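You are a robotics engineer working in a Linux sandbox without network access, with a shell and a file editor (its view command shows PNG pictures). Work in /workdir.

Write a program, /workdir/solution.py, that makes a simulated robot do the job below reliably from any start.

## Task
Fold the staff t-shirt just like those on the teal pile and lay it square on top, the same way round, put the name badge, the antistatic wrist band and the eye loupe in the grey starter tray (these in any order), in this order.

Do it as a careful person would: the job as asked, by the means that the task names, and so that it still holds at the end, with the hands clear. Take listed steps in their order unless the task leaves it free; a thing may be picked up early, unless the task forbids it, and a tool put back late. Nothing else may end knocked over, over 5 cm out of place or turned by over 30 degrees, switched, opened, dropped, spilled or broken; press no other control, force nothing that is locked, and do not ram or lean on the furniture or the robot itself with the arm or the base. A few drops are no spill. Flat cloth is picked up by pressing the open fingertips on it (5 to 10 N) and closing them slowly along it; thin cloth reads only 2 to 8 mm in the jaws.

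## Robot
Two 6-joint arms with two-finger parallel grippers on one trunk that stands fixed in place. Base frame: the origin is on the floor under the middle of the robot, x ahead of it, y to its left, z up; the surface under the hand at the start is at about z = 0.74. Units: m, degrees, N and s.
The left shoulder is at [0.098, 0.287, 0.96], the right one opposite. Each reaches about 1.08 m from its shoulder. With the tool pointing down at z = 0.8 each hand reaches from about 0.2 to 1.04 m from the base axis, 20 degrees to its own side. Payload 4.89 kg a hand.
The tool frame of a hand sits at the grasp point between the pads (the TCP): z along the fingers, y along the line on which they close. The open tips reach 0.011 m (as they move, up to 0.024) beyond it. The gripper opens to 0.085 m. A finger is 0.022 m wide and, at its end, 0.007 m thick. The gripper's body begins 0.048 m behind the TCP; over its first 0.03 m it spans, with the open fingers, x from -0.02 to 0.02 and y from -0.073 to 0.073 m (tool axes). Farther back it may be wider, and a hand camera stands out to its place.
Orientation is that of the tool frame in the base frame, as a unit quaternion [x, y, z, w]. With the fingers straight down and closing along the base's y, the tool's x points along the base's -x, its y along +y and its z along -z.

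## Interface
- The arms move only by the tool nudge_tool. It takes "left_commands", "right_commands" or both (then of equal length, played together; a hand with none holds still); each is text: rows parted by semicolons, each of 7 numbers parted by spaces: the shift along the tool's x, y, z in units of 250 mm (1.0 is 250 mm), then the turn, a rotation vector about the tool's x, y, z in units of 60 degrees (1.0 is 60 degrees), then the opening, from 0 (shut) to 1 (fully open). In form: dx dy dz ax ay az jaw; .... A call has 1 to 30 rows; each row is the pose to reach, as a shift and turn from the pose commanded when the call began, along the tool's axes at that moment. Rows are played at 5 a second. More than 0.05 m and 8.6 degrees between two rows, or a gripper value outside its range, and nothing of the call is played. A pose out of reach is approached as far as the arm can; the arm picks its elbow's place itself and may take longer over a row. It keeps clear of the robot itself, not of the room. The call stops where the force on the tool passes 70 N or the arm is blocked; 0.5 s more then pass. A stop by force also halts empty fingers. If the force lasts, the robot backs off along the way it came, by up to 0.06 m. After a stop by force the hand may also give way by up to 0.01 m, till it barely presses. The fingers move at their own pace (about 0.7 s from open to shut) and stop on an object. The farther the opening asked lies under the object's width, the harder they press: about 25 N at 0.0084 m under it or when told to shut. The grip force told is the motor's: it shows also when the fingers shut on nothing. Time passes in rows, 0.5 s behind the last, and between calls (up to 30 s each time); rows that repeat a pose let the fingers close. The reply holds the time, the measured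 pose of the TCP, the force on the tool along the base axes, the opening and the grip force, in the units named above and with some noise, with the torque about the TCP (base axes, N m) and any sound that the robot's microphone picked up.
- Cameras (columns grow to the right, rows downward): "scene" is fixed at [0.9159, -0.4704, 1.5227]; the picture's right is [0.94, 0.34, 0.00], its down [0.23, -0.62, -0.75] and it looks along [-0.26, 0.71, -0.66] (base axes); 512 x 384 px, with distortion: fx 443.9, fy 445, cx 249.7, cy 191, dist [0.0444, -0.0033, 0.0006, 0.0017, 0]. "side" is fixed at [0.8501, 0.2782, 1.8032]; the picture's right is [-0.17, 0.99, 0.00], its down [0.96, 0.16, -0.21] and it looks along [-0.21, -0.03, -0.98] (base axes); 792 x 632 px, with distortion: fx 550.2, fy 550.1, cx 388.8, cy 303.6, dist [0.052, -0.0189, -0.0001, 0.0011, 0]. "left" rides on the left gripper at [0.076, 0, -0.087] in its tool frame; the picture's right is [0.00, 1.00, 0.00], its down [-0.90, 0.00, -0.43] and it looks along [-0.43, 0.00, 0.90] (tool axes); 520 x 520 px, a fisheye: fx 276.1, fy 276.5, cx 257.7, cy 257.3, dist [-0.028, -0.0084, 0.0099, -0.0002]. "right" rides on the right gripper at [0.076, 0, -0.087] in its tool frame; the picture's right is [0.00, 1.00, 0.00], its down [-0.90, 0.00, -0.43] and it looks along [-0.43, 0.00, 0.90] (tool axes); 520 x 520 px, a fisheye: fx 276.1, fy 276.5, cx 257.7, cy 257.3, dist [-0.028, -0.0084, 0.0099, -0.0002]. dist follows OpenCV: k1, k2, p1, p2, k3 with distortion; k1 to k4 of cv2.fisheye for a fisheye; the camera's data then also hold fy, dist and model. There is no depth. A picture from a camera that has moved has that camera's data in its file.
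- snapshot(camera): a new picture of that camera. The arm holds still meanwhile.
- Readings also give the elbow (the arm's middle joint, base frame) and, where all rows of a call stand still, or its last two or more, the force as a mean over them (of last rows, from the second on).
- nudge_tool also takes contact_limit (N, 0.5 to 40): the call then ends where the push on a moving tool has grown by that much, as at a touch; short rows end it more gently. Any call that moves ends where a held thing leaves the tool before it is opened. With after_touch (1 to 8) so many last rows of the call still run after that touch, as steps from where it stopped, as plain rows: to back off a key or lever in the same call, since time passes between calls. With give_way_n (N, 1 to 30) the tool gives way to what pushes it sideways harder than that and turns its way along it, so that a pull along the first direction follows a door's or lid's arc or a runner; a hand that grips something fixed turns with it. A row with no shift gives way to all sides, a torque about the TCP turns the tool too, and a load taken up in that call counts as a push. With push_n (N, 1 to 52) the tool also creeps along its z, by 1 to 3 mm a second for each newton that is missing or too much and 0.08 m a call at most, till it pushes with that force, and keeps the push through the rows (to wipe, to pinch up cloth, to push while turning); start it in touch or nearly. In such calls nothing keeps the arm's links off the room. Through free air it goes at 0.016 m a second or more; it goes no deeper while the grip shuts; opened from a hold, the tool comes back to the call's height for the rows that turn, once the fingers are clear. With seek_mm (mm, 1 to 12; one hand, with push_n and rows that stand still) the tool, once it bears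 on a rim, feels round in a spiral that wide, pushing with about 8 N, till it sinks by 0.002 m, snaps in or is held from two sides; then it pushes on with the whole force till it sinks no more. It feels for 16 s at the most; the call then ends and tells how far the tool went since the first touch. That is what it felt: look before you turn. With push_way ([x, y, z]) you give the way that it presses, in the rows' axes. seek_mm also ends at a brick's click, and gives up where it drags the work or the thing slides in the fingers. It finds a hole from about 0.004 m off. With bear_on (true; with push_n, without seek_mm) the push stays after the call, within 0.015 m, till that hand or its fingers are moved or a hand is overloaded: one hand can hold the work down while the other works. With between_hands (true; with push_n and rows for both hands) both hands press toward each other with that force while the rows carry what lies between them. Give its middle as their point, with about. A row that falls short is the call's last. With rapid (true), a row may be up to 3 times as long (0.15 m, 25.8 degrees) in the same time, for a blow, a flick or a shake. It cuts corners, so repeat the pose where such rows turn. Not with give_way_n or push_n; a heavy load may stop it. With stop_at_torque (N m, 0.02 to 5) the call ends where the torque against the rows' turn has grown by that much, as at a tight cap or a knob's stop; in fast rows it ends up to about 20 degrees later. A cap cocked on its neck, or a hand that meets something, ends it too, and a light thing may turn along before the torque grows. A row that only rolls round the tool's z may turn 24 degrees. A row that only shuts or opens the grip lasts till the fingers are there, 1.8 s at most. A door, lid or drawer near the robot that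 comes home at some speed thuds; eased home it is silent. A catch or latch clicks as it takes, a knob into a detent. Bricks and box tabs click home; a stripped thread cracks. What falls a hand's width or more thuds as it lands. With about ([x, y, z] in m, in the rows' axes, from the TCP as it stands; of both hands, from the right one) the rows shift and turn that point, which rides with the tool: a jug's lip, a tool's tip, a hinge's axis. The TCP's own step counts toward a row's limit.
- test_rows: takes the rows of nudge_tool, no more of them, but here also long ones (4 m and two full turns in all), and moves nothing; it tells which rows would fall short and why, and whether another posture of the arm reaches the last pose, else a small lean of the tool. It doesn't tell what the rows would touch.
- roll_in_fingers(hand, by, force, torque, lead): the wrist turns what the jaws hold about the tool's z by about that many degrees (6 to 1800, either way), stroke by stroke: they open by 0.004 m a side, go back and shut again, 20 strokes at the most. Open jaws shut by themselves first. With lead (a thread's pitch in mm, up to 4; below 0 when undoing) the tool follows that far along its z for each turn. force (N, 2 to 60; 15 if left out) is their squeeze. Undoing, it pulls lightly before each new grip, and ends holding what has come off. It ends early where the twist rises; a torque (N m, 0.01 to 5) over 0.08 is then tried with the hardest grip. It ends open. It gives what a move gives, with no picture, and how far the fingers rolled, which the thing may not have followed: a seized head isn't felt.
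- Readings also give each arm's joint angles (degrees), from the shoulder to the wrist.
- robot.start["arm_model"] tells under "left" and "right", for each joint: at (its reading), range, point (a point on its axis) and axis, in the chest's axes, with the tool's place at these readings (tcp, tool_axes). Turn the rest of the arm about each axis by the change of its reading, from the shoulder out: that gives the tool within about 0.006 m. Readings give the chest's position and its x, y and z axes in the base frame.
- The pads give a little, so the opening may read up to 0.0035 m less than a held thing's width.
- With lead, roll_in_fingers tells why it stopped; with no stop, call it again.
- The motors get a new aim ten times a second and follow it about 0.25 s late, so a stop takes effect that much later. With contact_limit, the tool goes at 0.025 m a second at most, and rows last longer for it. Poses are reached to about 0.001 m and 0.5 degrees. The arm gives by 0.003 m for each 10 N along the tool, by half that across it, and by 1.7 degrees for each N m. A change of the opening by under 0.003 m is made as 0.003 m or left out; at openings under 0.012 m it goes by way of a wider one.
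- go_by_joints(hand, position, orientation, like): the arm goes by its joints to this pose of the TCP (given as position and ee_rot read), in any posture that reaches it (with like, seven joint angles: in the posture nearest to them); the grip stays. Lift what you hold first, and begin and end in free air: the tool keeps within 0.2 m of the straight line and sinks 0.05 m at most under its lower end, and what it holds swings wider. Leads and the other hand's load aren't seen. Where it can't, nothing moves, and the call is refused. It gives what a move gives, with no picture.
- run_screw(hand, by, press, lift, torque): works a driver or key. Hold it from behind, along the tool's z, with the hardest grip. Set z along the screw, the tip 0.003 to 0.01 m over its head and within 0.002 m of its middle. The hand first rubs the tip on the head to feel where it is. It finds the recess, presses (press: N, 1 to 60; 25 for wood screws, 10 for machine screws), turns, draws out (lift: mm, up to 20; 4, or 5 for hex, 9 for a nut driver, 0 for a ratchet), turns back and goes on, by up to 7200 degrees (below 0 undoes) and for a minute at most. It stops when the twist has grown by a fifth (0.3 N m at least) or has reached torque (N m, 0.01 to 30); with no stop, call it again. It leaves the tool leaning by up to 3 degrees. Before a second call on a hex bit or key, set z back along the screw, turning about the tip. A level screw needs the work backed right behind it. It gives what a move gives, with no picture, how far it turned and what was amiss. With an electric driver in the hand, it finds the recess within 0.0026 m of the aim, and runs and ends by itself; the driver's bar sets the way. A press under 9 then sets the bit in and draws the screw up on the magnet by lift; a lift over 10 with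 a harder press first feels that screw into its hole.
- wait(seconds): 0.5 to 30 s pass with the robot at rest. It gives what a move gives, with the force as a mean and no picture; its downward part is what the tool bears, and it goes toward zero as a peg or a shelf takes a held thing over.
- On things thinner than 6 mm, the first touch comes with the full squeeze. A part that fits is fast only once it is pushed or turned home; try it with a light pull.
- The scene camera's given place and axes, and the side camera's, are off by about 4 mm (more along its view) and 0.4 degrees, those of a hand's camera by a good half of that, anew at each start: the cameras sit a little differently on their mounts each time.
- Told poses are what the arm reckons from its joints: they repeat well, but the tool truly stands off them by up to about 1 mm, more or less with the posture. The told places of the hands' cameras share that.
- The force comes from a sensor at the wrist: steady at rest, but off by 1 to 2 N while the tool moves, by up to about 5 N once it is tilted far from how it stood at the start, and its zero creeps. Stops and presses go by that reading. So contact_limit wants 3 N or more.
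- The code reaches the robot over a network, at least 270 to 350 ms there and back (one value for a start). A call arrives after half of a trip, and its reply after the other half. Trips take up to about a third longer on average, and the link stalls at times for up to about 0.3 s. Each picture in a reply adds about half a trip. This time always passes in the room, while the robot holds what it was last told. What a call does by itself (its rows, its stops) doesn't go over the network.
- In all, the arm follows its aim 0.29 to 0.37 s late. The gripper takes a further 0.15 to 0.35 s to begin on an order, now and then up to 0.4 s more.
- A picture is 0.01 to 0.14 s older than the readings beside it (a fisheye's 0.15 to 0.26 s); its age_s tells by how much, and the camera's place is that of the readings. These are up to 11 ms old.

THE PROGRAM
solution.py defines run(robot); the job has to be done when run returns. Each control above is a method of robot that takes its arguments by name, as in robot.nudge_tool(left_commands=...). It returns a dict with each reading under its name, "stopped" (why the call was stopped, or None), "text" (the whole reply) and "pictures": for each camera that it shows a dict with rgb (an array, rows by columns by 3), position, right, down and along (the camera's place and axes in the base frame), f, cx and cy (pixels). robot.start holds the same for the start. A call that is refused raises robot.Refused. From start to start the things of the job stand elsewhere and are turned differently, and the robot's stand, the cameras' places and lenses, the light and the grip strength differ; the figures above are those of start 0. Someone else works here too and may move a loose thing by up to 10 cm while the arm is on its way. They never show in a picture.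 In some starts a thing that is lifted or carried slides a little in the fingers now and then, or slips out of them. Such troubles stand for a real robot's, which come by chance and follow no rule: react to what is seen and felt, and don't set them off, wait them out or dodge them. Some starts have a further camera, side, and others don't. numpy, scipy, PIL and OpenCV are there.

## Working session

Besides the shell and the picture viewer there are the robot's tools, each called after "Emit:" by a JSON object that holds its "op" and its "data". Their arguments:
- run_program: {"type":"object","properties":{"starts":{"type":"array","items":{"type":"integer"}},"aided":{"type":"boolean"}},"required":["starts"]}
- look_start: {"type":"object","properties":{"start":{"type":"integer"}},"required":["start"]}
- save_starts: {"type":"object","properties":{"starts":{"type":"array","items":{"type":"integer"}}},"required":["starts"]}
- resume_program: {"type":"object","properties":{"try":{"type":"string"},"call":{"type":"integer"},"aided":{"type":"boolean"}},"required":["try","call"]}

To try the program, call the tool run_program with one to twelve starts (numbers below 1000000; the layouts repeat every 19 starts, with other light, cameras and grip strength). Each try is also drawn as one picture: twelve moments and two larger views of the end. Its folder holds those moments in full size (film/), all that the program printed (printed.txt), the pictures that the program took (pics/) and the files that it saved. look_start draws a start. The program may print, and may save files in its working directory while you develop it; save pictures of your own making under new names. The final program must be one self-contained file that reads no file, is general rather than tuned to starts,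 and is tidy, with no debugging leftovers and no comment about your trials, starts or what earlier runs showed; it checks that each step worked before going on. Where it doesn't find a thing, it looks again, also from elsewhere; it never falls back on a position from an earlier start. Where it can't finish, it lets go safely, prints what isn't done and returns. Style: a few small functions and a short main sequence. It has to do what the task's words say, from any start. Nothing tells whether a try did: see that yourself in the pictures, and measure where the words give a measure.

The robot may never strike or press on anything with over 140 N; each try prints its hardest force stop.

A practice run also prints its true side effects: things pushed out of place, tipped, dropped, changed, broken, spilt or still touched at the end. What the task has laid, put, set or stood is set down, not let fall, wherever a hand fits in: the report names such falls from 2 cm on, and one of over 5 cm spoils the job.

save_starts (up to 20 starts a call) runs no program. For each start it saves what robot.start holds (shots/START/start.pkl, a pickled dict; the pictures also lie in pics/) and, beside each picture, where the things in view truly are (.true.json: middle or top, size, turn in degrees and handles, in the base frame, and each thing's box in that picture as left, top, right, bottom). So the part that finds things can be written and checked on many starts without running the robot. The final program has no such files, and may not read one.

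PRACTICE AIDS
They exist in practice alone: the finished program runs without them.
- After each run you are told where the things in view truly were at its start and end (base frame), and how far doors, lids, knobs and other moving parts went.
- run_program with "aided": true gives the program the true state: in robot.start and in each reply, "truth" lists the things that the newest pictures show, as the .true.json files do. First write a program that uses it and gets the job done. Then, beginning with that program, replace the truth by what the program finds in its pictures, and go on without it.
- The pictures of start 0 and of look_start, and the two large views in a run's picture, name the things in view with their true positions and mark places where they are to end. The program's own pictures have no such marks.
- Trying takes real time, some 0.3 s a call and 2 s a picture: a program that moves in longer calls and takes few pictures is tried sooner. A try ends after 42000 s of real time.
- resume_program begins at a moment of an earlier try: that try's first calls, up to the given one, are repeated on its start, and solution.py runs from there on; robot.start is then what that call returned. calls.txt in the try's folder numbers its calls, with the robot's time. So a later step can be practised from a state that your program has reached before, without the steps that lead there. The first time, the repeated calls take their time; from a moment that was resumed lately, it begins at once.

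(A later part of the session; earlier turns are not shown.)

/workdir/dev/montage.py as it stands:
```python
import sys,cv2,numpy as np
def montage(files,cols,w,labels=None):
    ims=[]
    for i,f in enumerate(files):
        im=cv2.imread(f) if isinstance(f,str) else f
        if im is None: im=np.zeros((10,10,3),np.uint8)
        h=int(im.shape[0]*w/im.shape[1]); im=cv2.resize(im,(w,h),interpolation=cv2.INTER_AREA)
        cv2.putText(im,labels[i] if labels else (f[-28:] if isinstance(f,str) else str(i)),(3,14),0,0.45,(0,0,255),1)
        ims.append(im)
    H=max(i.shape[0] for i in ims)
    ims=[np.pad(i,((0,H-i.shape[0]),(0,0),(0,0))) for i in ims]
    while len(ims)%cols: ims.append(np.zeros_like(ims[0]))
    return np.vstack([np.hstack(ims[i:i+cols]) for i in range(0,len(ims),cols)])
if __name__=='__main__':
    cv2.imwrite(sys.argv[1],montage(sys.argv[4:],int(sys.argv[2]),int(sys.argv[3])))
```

View /tmp/m.jpg

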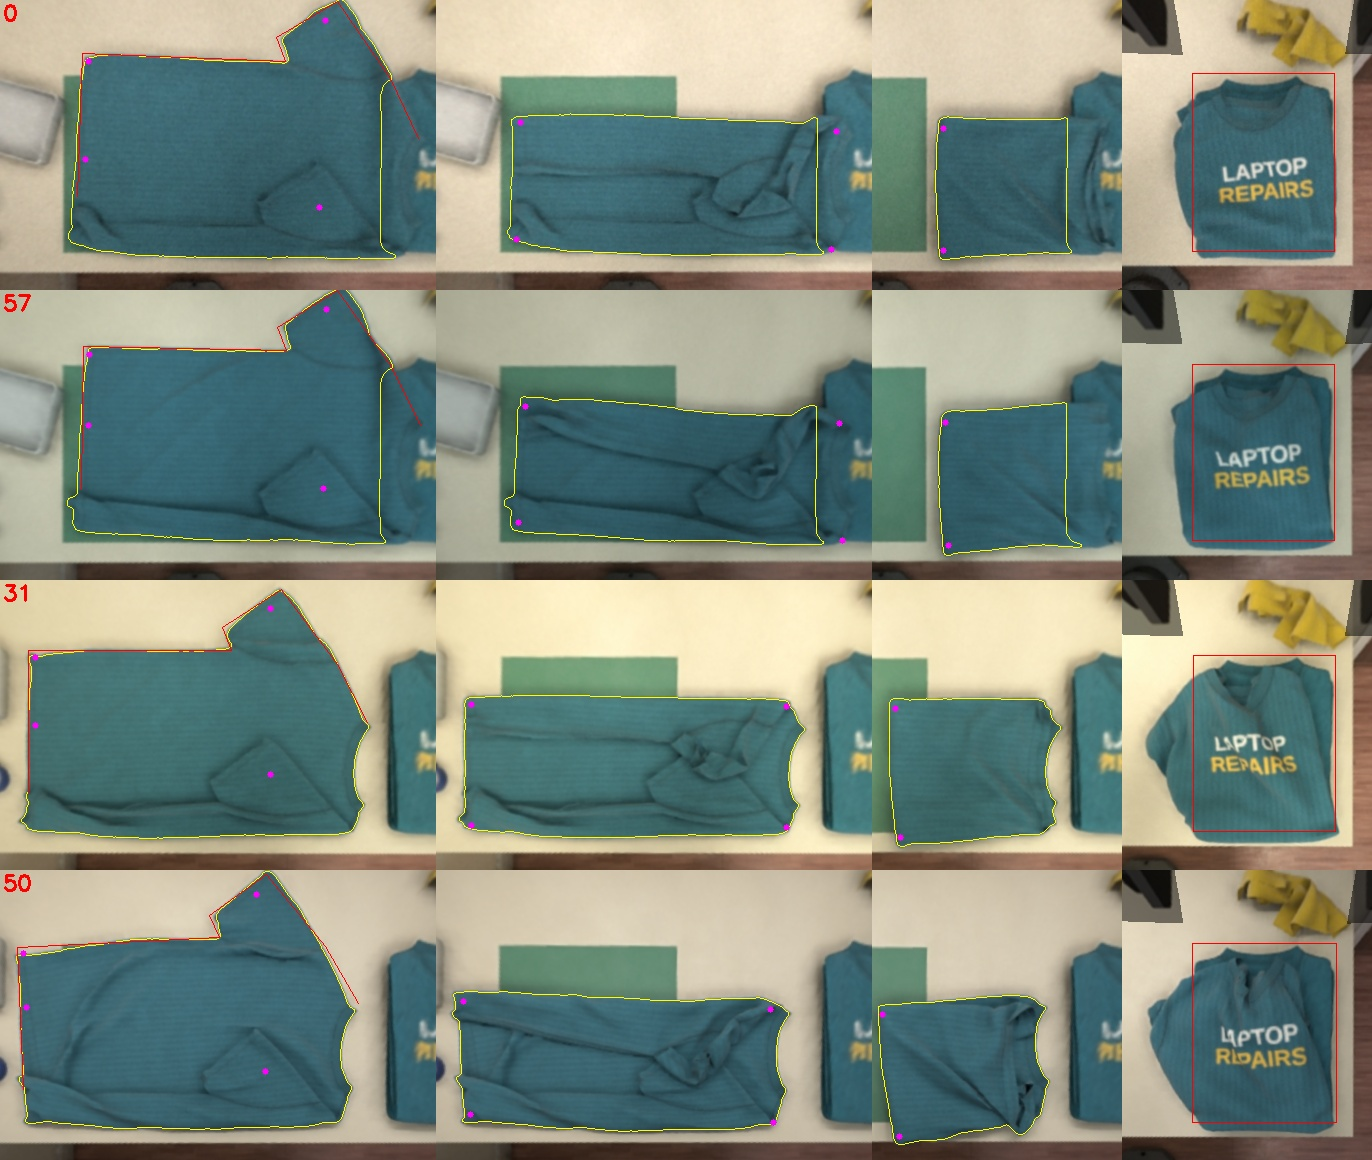

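View /tmp/m2.jpg

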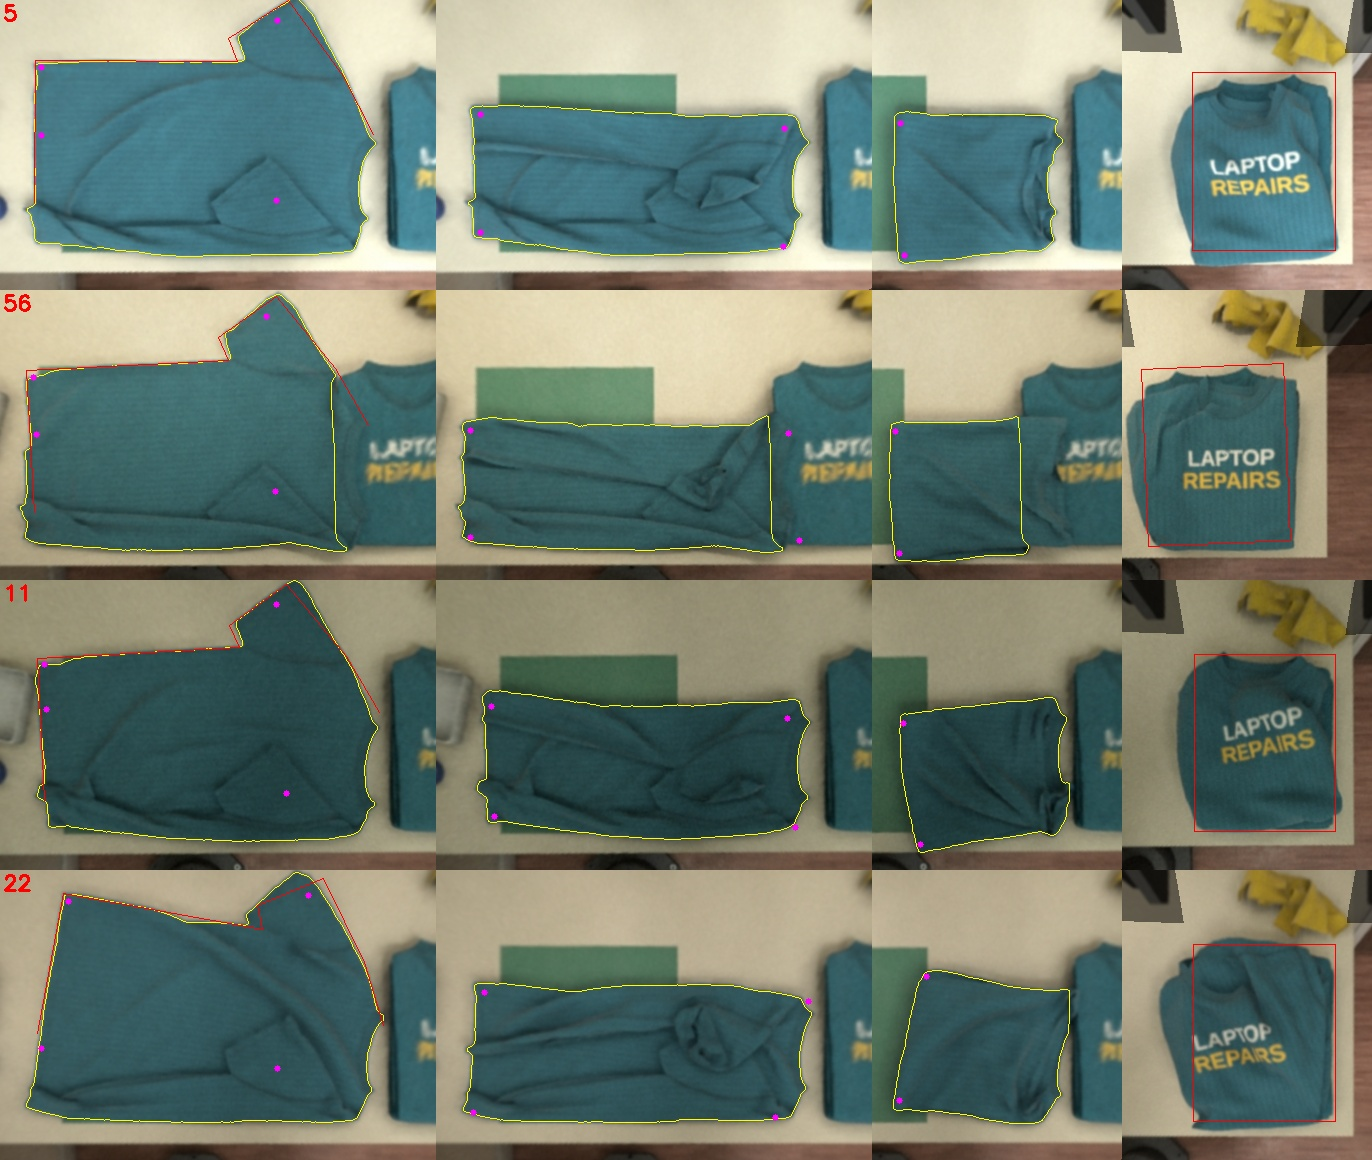

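```bash
cd /workdir; for k in 0 31 57; do echo == $k; grep -v own runs/008_start$k/trace.txt | grep -B1 push_n | grep -v '^--' | sed -E 's/ f\[[^]]*, ([^],]*)\]/ fz\1/g; s/\{.*//' | awk 'NR<=40' | tail -n 14; done; for k in 62 21 47; do echo == $k; grep -v own runs/008_start$k/trace.txt | tail -n 3 | cut -c1-200; done; grep own runs/008_start62/trace.txt | tail -n 2; python3 dev/montage.py /tmp/m.jpg 3 600 runs/008_start21/film/*1[12]*.png runs/008_start47/film/*1[12]*.png runs/008_start47/v*strip.png; ls runs/008_start21/film
```

```text
== 0
   t=19.4/201 l[0.411, 0.381, 1.115] fz0.0 w85.1 r[0.57, -0.236, 0.768] fz7.5 w7.7 
   t=34.9/506 l[0.665, 0.038, 0.77] fz0.0 w42.9 r[0.652, -0.417, 1.14] fz1.8 w3.5  
   t=43.1/659 l[0.666, 0.037, 0.765] fz7.9 w5.6 r[0.651, -0.417, 1.14] fz1.8 w3.5 
   t=63.9/971 l[0.51, 0.2, 0.814] fz-0.6 w5.6 r[0.872, -0.274, 0.77] fz0.3 w43.2  
   t=71.5/1098 l[0.51, 0.2, 0.814] fz-0.1 w5.6 r[0.873, -0.274, 0.766] fz7.3 w6.4 
   t=100.0/1426 l[0.853, 0.093, 0.77] fz0.4 w42.4 r[0.935, -0.382, 0.771] fz0.7 w42.4  
   t=107.8/1570 l[0.853, 0.094, 0.77] fz0.5 w42.4 r[0.935, -0.382, 0.766] fz6.4 w5.6 
   t=116.2/1744 l[0.853, 0.093, 0.766] fz7.4 w6.7 r[0.935, -0.382, 0.766] fz6.4 w5.6 
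   t=131.9/1885 l[0.497, 0.11, 0.775] fz0.5 w42.4 r[0.733, 0.104, 0.777] fz0.4 w42.4  
   t=140.8/2034 l[0.497, 0.11, 0.775] fz0.4 w42.4 r[0.733, 0.104, 0.768] fz7.0 w6.4 
   t=149.6/2194 l[0.498, 0.11, 0.767] fz7.7 w3.5 r[0.733, 0.104, 0.768] fz6.8 w6.4 
   t=169.6/2392 l[0.475, -0.244, 0.782] fz0.8 w42.4 r[0.718, -0.243, 0.784] fz0.7 w43.2  
   t=173.8/2481 l[0.476, -0.243, 0.774] fz7.5 w7.2 r[0.718, -0.243, 0.784] fz0.8 w43.2 
   t=179.7/2640 l[0.476, -0.244, 0.774] fz7.8 w7.2 r[0.718, -0.243, 0.773] fz7.0 w6.1 
== 31
   t=15.1/99 l[0.342, 0.444, 1.109] fz0.1 w85.2 r[0.696, -0.201, 0.767] fz7.7 w4.5 
   t=28.3/370 l[0.706, 0.026, 0.769] fz0.2 w30.0 r[0.65, -0.419, 1.142] fz-0.6 w3.9  
   t=31.4/435 l[0.706, 0.026, 0.766] fz8.1 w3.3 r[0.65, -0.419, 1.142] fz-0.4 w3.9 
   t=51.2/769 l[0.51, 0.2, 0.814] fz0.1 w2.7 r[0.865, -0.283, 0.77] fz-0.1 w30.3  
   t=54.1/820 l[0.51, 0.2, 0.814] fz0.3 w2.7 r[0.866, -0.283, 0.766] fz7.3 w3.3 
   t=82.7/1096 l[0.92, 0.2, 0.771] fz0.4 w29.1 r[1.014, -0.277, 0.768] fz0.7 w29.7  
   t=94.8/1275 l[0.92, 0.2, 0.77] fz0.3 w29.1 r[1.014, -0.277, 0.768] fz6.7 w3.3 
   t=97.8/1326 l[0.92, 0.2, 0.766] fz7.1 w2.7 r[1.014, -0.277, 0.768] fz6.5 w3.3 
   t=113.2/1455 l[0.578, 0.201, 0.773] fz-0.2 w29.7 r[0.815, 0.198, 0.771] fz0.7 w30.0  
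   t=116.5/1510 l[0.578, 0.201, 0.773] fz0.0 w29.7 r[0.816, 0.198, 0.769] fz6.3 w2.1 
   t=124.3/1638 l[0.578, 0.201, 0.766] fz6.5 w3.3 r[0.816, 0.198, 0.769] fz6.4 w2.1 
   t=143.6/1843 l[0.559, -0.157, 0.783] fz0.5 w30.0 r[0.819, -0.146, 0.785] fz0.1 w30.3  
   t=149.1/1956 l[0.559, -0.158, 0.771] fz6.8 w3.9 r[0.818, -0.146, 0.785] fz0.3 w30.3 
   t=153.5/2070 l[0.559, -0.158, 0.771] fz6.8 w3.9 r[0.818, -0.147, 0.772] fz6.6 w6.3 
== 57
   t=16.7/120 l[0.387, 0.406, 1.061] fz0.0 w85.1 r[0.573, -0.236, 0.768] fz7.2 w5.0 
   t=29.8/404 l[0.734, -0.014, 0.771] fz0.0 w29.7 r[0.651, -0.42, 1.142] fz0.5 w4.3  
   t=37.3/565 l[0.734, -0.015, 0.767] fz7.2 w3.3 r[0.651, -0.42, 1.142] fz0.3 w4.3 
   t=56.5/848 l[0.509, 0.199, 0.814] fz-0.4 w2.6 r[0.862, -0.289, 0.769] fz0.8 w29.7  
   t=64.1/980 l[0.508, 0.199, 0.815] fz-0.1 w2.6 r[0.862, -0.289, 0.766] fz6.1 w4.0 
   t=92.2/1259 l[0.847, 0.092, 0.77] fz0.1 w29.7 r[0.937, -0.382, 0.77] fz0.3 w30.0  
   t=99.8/1375 l[0.846, 0.092, 0.77] fz0.1 w29.7 r[0.937, -0.382, 0.766] fz6.9 w3.3 
   t=103.9/1450 l[0.847, 0.092, 0.767] fz6.5 w2.0 r[0.937, -0.382, 0.766] fz7.1 w3.3 
   t=119.2/1594 l[0.511, 0.108, 0.773] fz0.1 w30.0 r[0.743, 0.091, 0.774] fz0.5 w30.4  
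   t=127.4/1734 l[0.511, 0.108, 0.773] fz0.2 w30.0 r[0.744, 0.091, 0.768] fz6.3 w2.3 
   t=136.3/1893 l[0.511, 0.108, 0.769] fz7.4 w3.6 r[0.744, 0.091, 0.767] fz7.9 w2.3 
   t=156.3/2088 l[0.465, -0.252, 0.782] fz0.8 w30.0 r[0.711, -0.247, 0.785] fz0.5 w29.0  
   t=165.7/2294 l[0.465, -0.252, 0.776] fz7.0 w6.3 r[0.711, -0.247, 0.784] fz0.4 w29.0 
   t=170.4/2418 l[0.465, -0.252, 0.776] fz7.1 w6.3 r[0.712, -0.247, 0.772] fz6.6 w7.3 
== 62
   t=10.9/18 l[0.345, 0.441, 1.094] f[-0.1, -0.2, 0.2] w85.0 r[0.703, -0.229, 0.771] f[-0.1, -0.5, 0.5] w42.5  
   t=18.8/203 l[0.345, 0.441, 1.094] f[-0.1, -0.3, 0.2] w85.0 r[0.704, -0.229, 0.768] f[0.4, -1.7, 8.0] w6.6 {'push_n': 7, 'push_way': [-0.0072, -0.0, 1.0]} 
   t=23.8/307 l[0.45, 0.3, 1.104] f[-0.3, 0.6, 0.2] w85.0 r[0.646, 0.017, 1.534] f[1.0, -1.9, 2.9] w0.0  stopped in row 22 (right hand): the held thing left the tool; the commanded pose is now the mea
== 21
   t=3.8/3 l[0.324, 0.458, 1.064] f[0.1, -0.3, -0.3] w85.1 r[0.789, -0.163, 1.262] f[0.7, 0.3, -0.8] w85.1  stopped in row 10 (right hand): the arm was blocked; the commanded pose is now the measured 
== 47
   t=120.7/1767 l[0.67, 0.166, 0.881] f[0.8, 1.0, -0.3] w33.7 r[0.547, -0.308, 0.881] f[0.2, -0.5, -0.6] w34.0  
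   t=123.9/1774 l[0.449, 0.298, 1.104] f[0.6, 0.0, -1.1] w33.7 r[0.64, -0.2, 1.223] f[0.2, -0.2, 0.3] w85.1  
   t=128.8/1787 l[0.478, 0.156, 0.784] f[1.8, 1.0, -0.1] w42.8 r[0.696, 0.179, 0.786] f[0.3, -0.2, 0.6] w42.5  stopped in row 16 (right hand): the force on the tool passed its limit at 70 N (the readi
        own [[0.665, -0.112, 0.744], [0.769, -0.081, 0.742], [0.699, -0.236, 0.749], [0.688, -0.043, 0.741]] neck [0.871, -0.13, 0.744] open 0.12 top 0.884
        own [[0.572, -0.018, 0.741], [0.668, -0.003, 0.742], [0.541, 0.042, 0.792], [0.705, -0.047, 0.741]] neck [0.544, 0.037, 0.759] open 0.12 top 0.861
00_0s.png
01_0s.png
02_0s.png
03_0s.png
04_0s.png
05_0s.png
06_4s.png
07_4s.png
08_4s.png
09_4s.png
10_4s.png
11_4s.png
```

View /tmp/m.jpg

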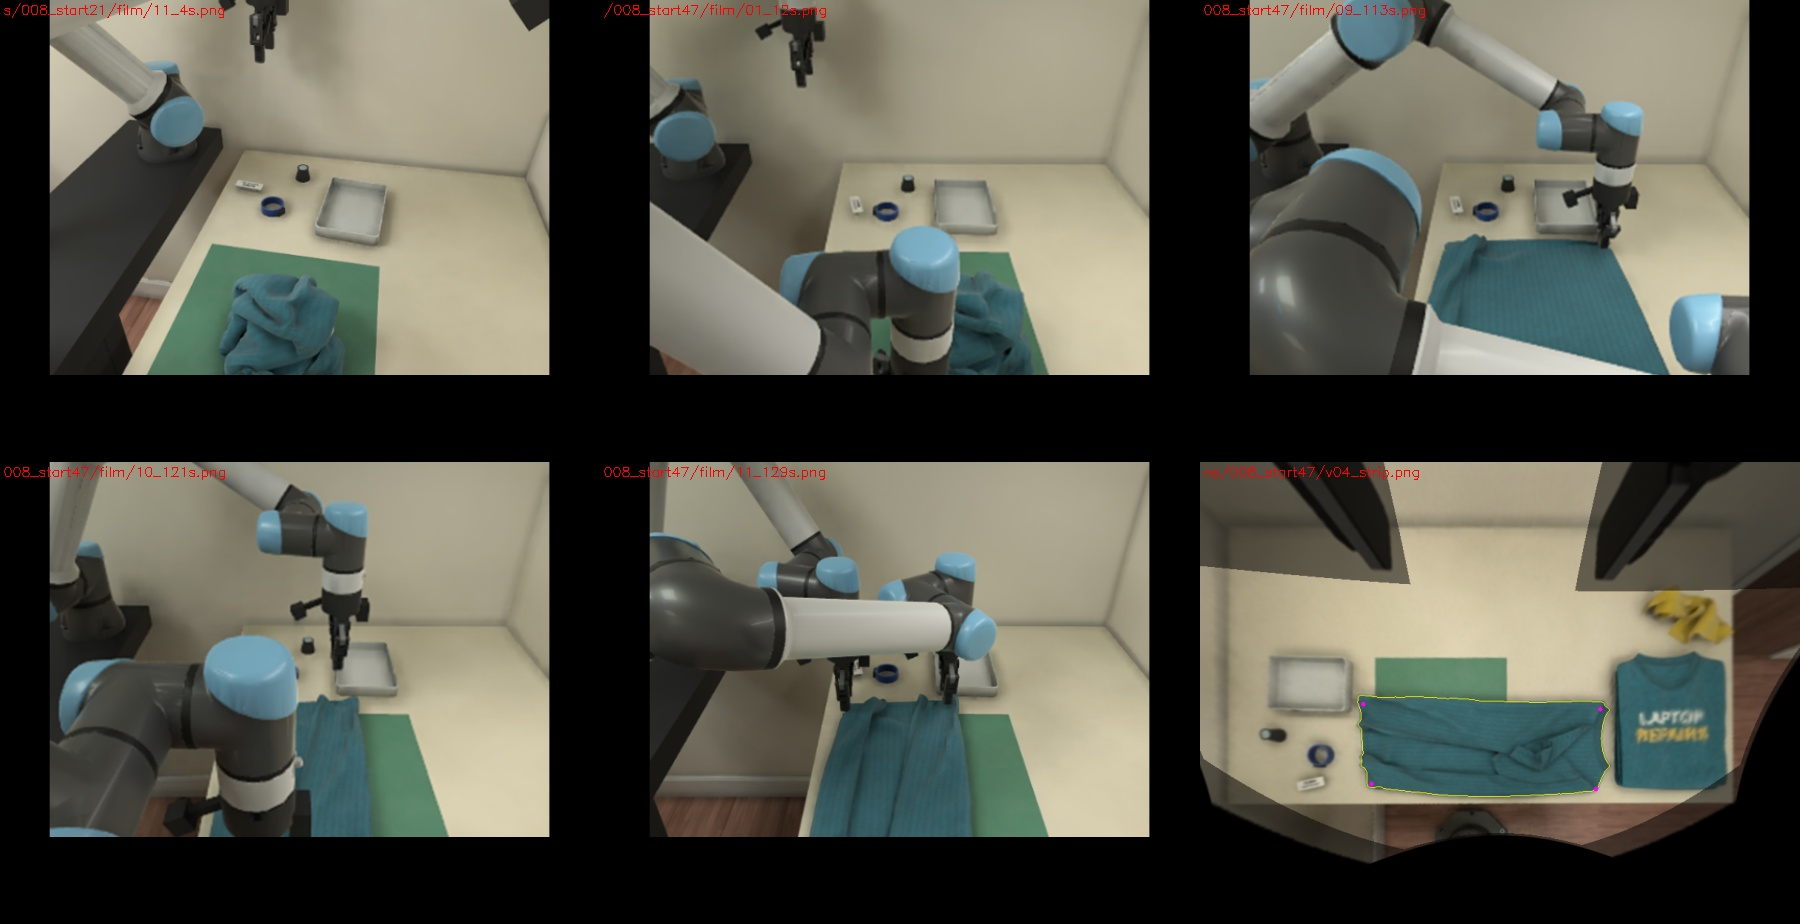

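```bash
cd /workdir; cat src/a_head.py src/dbg.py src/b_arm.py
```

```text
"""Fold the staff t-shirt onto its pile, then put the three small things in the starter tray."""
import cv2
import numpy as np
from scipy import ndimage, stats
from scipy.spatial.transform import Rotation, Slerp
import time, pickle  # DBG

TABLE = 0.74          # height of the bench top
CELL = 0.002          # pixel size of the top views
SIDE = {'left': 1, 'right': -1}
TIP = 0.024           # how far the shut fingertips reach beyond the TCP

# Half of the flat shirt's outline: (distance from its middle line, distance below the collar's tips).
NECK, COLLAR, SHOULDER = (0.077, 0.0), (0.090, 0.015), (0.207, 0.075)
CUFF_TOP, CUFF_LOW, ARMPIT, HEM = (0.357, 0.186), (0.281, 0.305), (0.235, 0.287), (0.235, 0.692)


class Trouble(Exception):
    """A step did not have the result that it should have."""


def unit(v):
    return np.asarray(v, float) / (np.linalg.norm(v) + 1e-12)


def heading(v):
    return np.degrees(np.arctan2(v[1], v[0]))


def ray(degrees):
    return np.array([np.cos(np.radians(degrees)), np.sin(np.radians(degrees))])


def wrap(degrees, period=360):
    return (degrees + period / 2) % period - period / 2


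def above(xy, height):
    return np.array([xy[0], xy[1], TABLE + height])


# DBG-BEGIN
QUIET = False
T0 = time.time()
COUNT = [0]
CALLS = [0]
def log(*a):
    if not QUIET:
        print(*[np.round(x, 3).tolist() if isinstance(x, (np.ndarray, float, np.floating)) else x for x in a], flush=True)
def trace(arms, options):
    s = arms.state
    line = '   t=%.1f/%.0f ' % (s['time_s'], time.time() - T0) + ' '.join('%s%s f%s w%.1f' % (h[0], np.round(s[h + '_position'], 3).tolist(), s[h + '_ft_force'], s[h + '_grip_width'] * 1000) for h in SIDE) + ' %s %s' % (options or '', (s['stopped'] or '')[:120])
    for t in s.get('truth') or []:
        if 'neck' in t:
            line += '\n        own %s neck %s open %s top %s' % (t['own_corners'], t['neck'], t['lies_open'], t['top_z'])
    if not QUIET:
        open('trace.txt', 'a').write(line + '\n')
def show(tag, view, mask=None, lines=(), points=()):
    im = np.clip(view.rgb - 2, 0, 255).astype(np.uint8)[..., ::-1].copy()
    im[~view.seen] //= 2
    if mask is not None:
        im[mask & ~ndimage.binary_erosion(mask)] = (0, 255, 255)
    px = lambda xy: np.rint(np.moveaxis(view.index(xy), 0, -1)[..., ::-1]).astype(np.int32)
    for line in lines:
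        cv2.polylines(im, [px(np.array(line))], False, (0, 0, 255), 1)
    for p in points:
        cv2.circle(im, tuple(int(v) for v in px(np.array(p[:2]))), 3, (255, 0, 255), -1)
    COUNT[0] += 1
    cv2.imwrite('v%02d_%s.png' % (COUNT[0], tag), im[::-1, ::-1])
OUTLINE = [(0, 0.02), NECK, COLLAR, SHOULDER, CUFF_TOP, CUFF_LOW, ARMPIT, HEM]
OUTLINE = OUTLINE + [(-u, v) for u, v in OUTLINE[::-1]]
# DBG-END


# ---------------------------------------------------------------- arms

def tool(yaw=0.0, tilt=0.0, toward=0.0):
    """Fingers down, turned by yaw (0: closing along y), then tipped by tilt toward a heading."""
    axis = np.append(ray(toward - 90), 0)
    return Rotation.from_rotvec(axis * tilt, degrees=True) * Rotation.from_euler('z', yaw, degrees=True) \
        * Rotation.from_quat([0, 1, 0, 0])


def bearing(hand, p):
    return heading([p[0] - 0.06, p[1] - 0.42 * SIDE[hand]])


def wrist(p, rot):
    return p - rot.apply([0, 0, 0.242 + TIP])


def fits(hand, p, rot):
    """Whether the arm reaches this pose and keeps within the robot's own width on the wall's side."""
    root = np.array([0.06, 0.42 * SIDE[hand], 0.96])
    z, joint = rot.apply([0, 0, 1]), wrist(p, rot) - root
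    swing = heading(joint) + SIDE[hand] * np.degrees(np.arcsin(min(1, 0.134 / np.hypot(*joint[:2]))))
    ahead, across = np.append(ray(swing), 0), np.append(ray(swing + 90), 0)
    link = unit(np.cross(z, across))
    out, up = (joint - 0.1 * link) @ ahead, (joint - 0.1 * link)[2]
    span = np.hypot(out, up)
    if not 0.2 < span < 0.802:
        return False
    elbow = 0.425 * np.cos(np.arctan2(up, out) + np.arccos((span ** 2 + 0.027) / (0.85 * span)))
    roll = np.degrees(np.arctan2(rot.apply([1, 0, 0]) @ np.cross(link, z), -rot.apply([1, 0, 0]) @ link))
    return abs(roll) < 165 and root[1] + max(out * ahead[1], elbow * ahead[1]) < 0.485


def reaching(hand, p, yaw, wish=0):
    """The tool orientation with this yaw, leaning outward as nearly as wished, in which the hand gets to p, if any."""
    for tilt in sorted(range(-30, 91, 3), key=lambda tilt: abs(tilt - wish)):
        if fits(hand, p, tool(yaw, tilt, bearing(hand, p))):
            return tool(yaw, tilt, bearing(hand, p))
    return None


def pinching(hand, p, closing, yaw_near, wrists):
    """The (yaw, orientation) with both fingertips level that gets to p and closes most nearly along a heading."""
    first = yaw_near + wrap(closing - 90 - yaw_near, 180)
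    choices = [(abs(change) + 1.5 * abs(tilt) + abs(flip) / 6, first + change + flip, tilt)
               for change in range(-90, 91, 10) for flip in (-180, 0, 180)
               for tilt in range(-60, 34, 3)]    # the camera is on top for a negative tilt
    for _, yaw, tilt in sorted(choices):
        rot = tool(yaw, tilt, yaw)
        if abs(yaw - bearing(hand, p)) < 180 and fits(hand, p, rot) \
                and all(np.linalg.norm(wrist(p, rot) - other) > 0.21 for other in wrists):
            return yaw, rot
    raise Trouble('the cloth is out of reach')


class Arms:
    """The robot's two hands, moved along straight legs; a hand's place is that of its shut fingertips."""

    def __init__(self, robot):
        self.robot, self.state = robot, robot.start
        self.jaw = {hand: min(1.0, self.width(hand) / 0.085) for hand in SIDE}
        self.jaw = {hand: 0.0 if self.state[hand + '_grasp_force'] > 3 else self.jaw[hand] for hand in SIDE}  # DBG
        self.yaw = {hand: 0.0 for hand in SIDE}

    def place(self, hand):
        return self.state[hand + '_position'] + self.rot(hand).apply([0, 0, TIP])

    def rot(self, hand):
        return Rotation.from_quat(self.state[hand + '_ee_rot'])

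    def width(self, hand):
        return self.state[hand + '_grip_width']

    def picture(self, camera):
        return self.robot.snapshot(camera=camera)['pictures'][camera]

    def play(self, paths, **options):
        """Play lists of (position, orientation, opening), one per hand; returns why it stopped, if it did."""
        for first in range(0, len(next(iter(paths.values()))), 30):
            commands = {}
            for hand, path in paths.items():
                back, tcp = self.rot(hand).inv(), self.state[hand + '_position']
                rows = [[*back.apply(p - rot.apply([0, 0, TIP]) - tcp) / 0.25,
                         *(back * rot).as_rotvec(degrees=True) / 60, jaw] for p, rot, jaw in path[first:first + 30]]
                commands[hand + '_commands'] = '; '.join(' '.join('%.5f' % v for v in row) for row in rows)
                self.jaw[hand] = rows[-1][-1]
            self.state = self.robot.nudge_tool(**commands, **options)
            trace(self, options)  # DBG
            if self.state['stopped']:
                return self.state['stopped']
        return None

    def go(self, *legs, **options):
        """Each leg gives per hand a dict of at, yaw, tilt or rot, and jaw; and perhaps its step or rows."""
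        hands = [hand for hand in SIDE if any(hand in leg for leg in legs)]
        paths = {hand: [(self.place(hand), self.rot(hand), self.jaw[hand])] for hand in hands}
        for leg in legs:
            goals, rows = {}, leg.get('rows', 1)
            for hand in hands:
                aim, (p, rot, jaw) = leg.get(hand, {}), paths[hand][-1]
                self.yaw[hand] = aim.get('yaw', self.yaw[hand])
                at = np.array(aim.get('at', p), float)
                turned = aim.get('rot', rot)
                if 'at' in aim and 'rot' not in aim:
                    turned = reaching(hand, at, self.yaw[hand], aim.get('tilt', 0))
                if turned is None:
                    raise Trouble(f'{at.round(2)} is out of reach for the {hand} hand')
                goals[hand] = at, turned, aim.get('jaw', jaw)
                rows = max(rows, np.linalg.norm(at - p) / leg.get('step', 0.046),
                           np.degrees((rot.inv() * turned).magnitude()) / 8)
            for hand, (at, turned, jaw) in goals.items():
                p, rot, _ = paths[hand][-1]
                between = Slerp([0, 1], Rotation.concatenate([rot, turned]))
                paths[hand] += [(p + (at - p) * t, between(t), jaw)
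                                for t in np.linspace(0, 1, int(np.ceil(rows)) + 1)[1:]]
        stopped = self.play({hand: path[1:] for hand, path in paths.items()}, **options)
        if stopped and 'contact_limit' not in options:
            raise Trouble(stopped)
        return stopped

    def press(self, hand, force, openings):
        """Bear straight down with this force while the jaws go through these openings."""
        way = self.rot(hand).inv().apply([0, 0, -1]).round(4).tolist()
        self.play({hand: [(self.place(hand), self.rot(hand), jaw) for jaw in openings]}, push_n=force, push_way=way)

    def pinch(self, opening=0.5, **spots):
        """Pinch up flat cloth; a spot is the place on its surface and the heading along which to close."""
        over, near, wrists = {}, {}, []
        for hand, (p, closing) in spots.items():
            yaw, rot = pinching(hand, p, closing, self.yaw[hand], wrists)
            wrists.append(wrist(p, rot))
            over[hand] = dict(at=p + [0, 0, 0.07], yaw=yaw, rot=rot, jaw=opening)
            near[hand] = dict(at=p + [0, 0, 0.002], rot=rot)
        self.go(over, {**near, 'step': 0.02})
        for hand in spots:
            self.press(hand, 7, opening * np.array([1, 1, 2 / 3, 1 / 3, 0, 0]))
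        self.check(*spots)

    def check(self, *hands):
        for hand in hands:
            if self.width(hand) < 0.0006:
                raise Trouble(f'the {hand} hand holds no cloth')

    def let_go(self, *hands, opening=0.4):
        """Open the jaws and draw them straight up."""
        self.go({**{hand: dict(jaw=opening) for hand in hands}, 'rows': 3},
                {hand: dict(at=self.place(hand) + [0, 0, 0.1], rot=self.rot(hand)) for hand in hands})

    def look(self, hand, xy, height, tilt=0):
        """Take a hand over a place, and a picture from there."""
        self.go({hand: dict(at=above(xy, height), yaw=0, tilt=tilt, jaw=1), 'rows': 3})
        return self.picture(hand)
```

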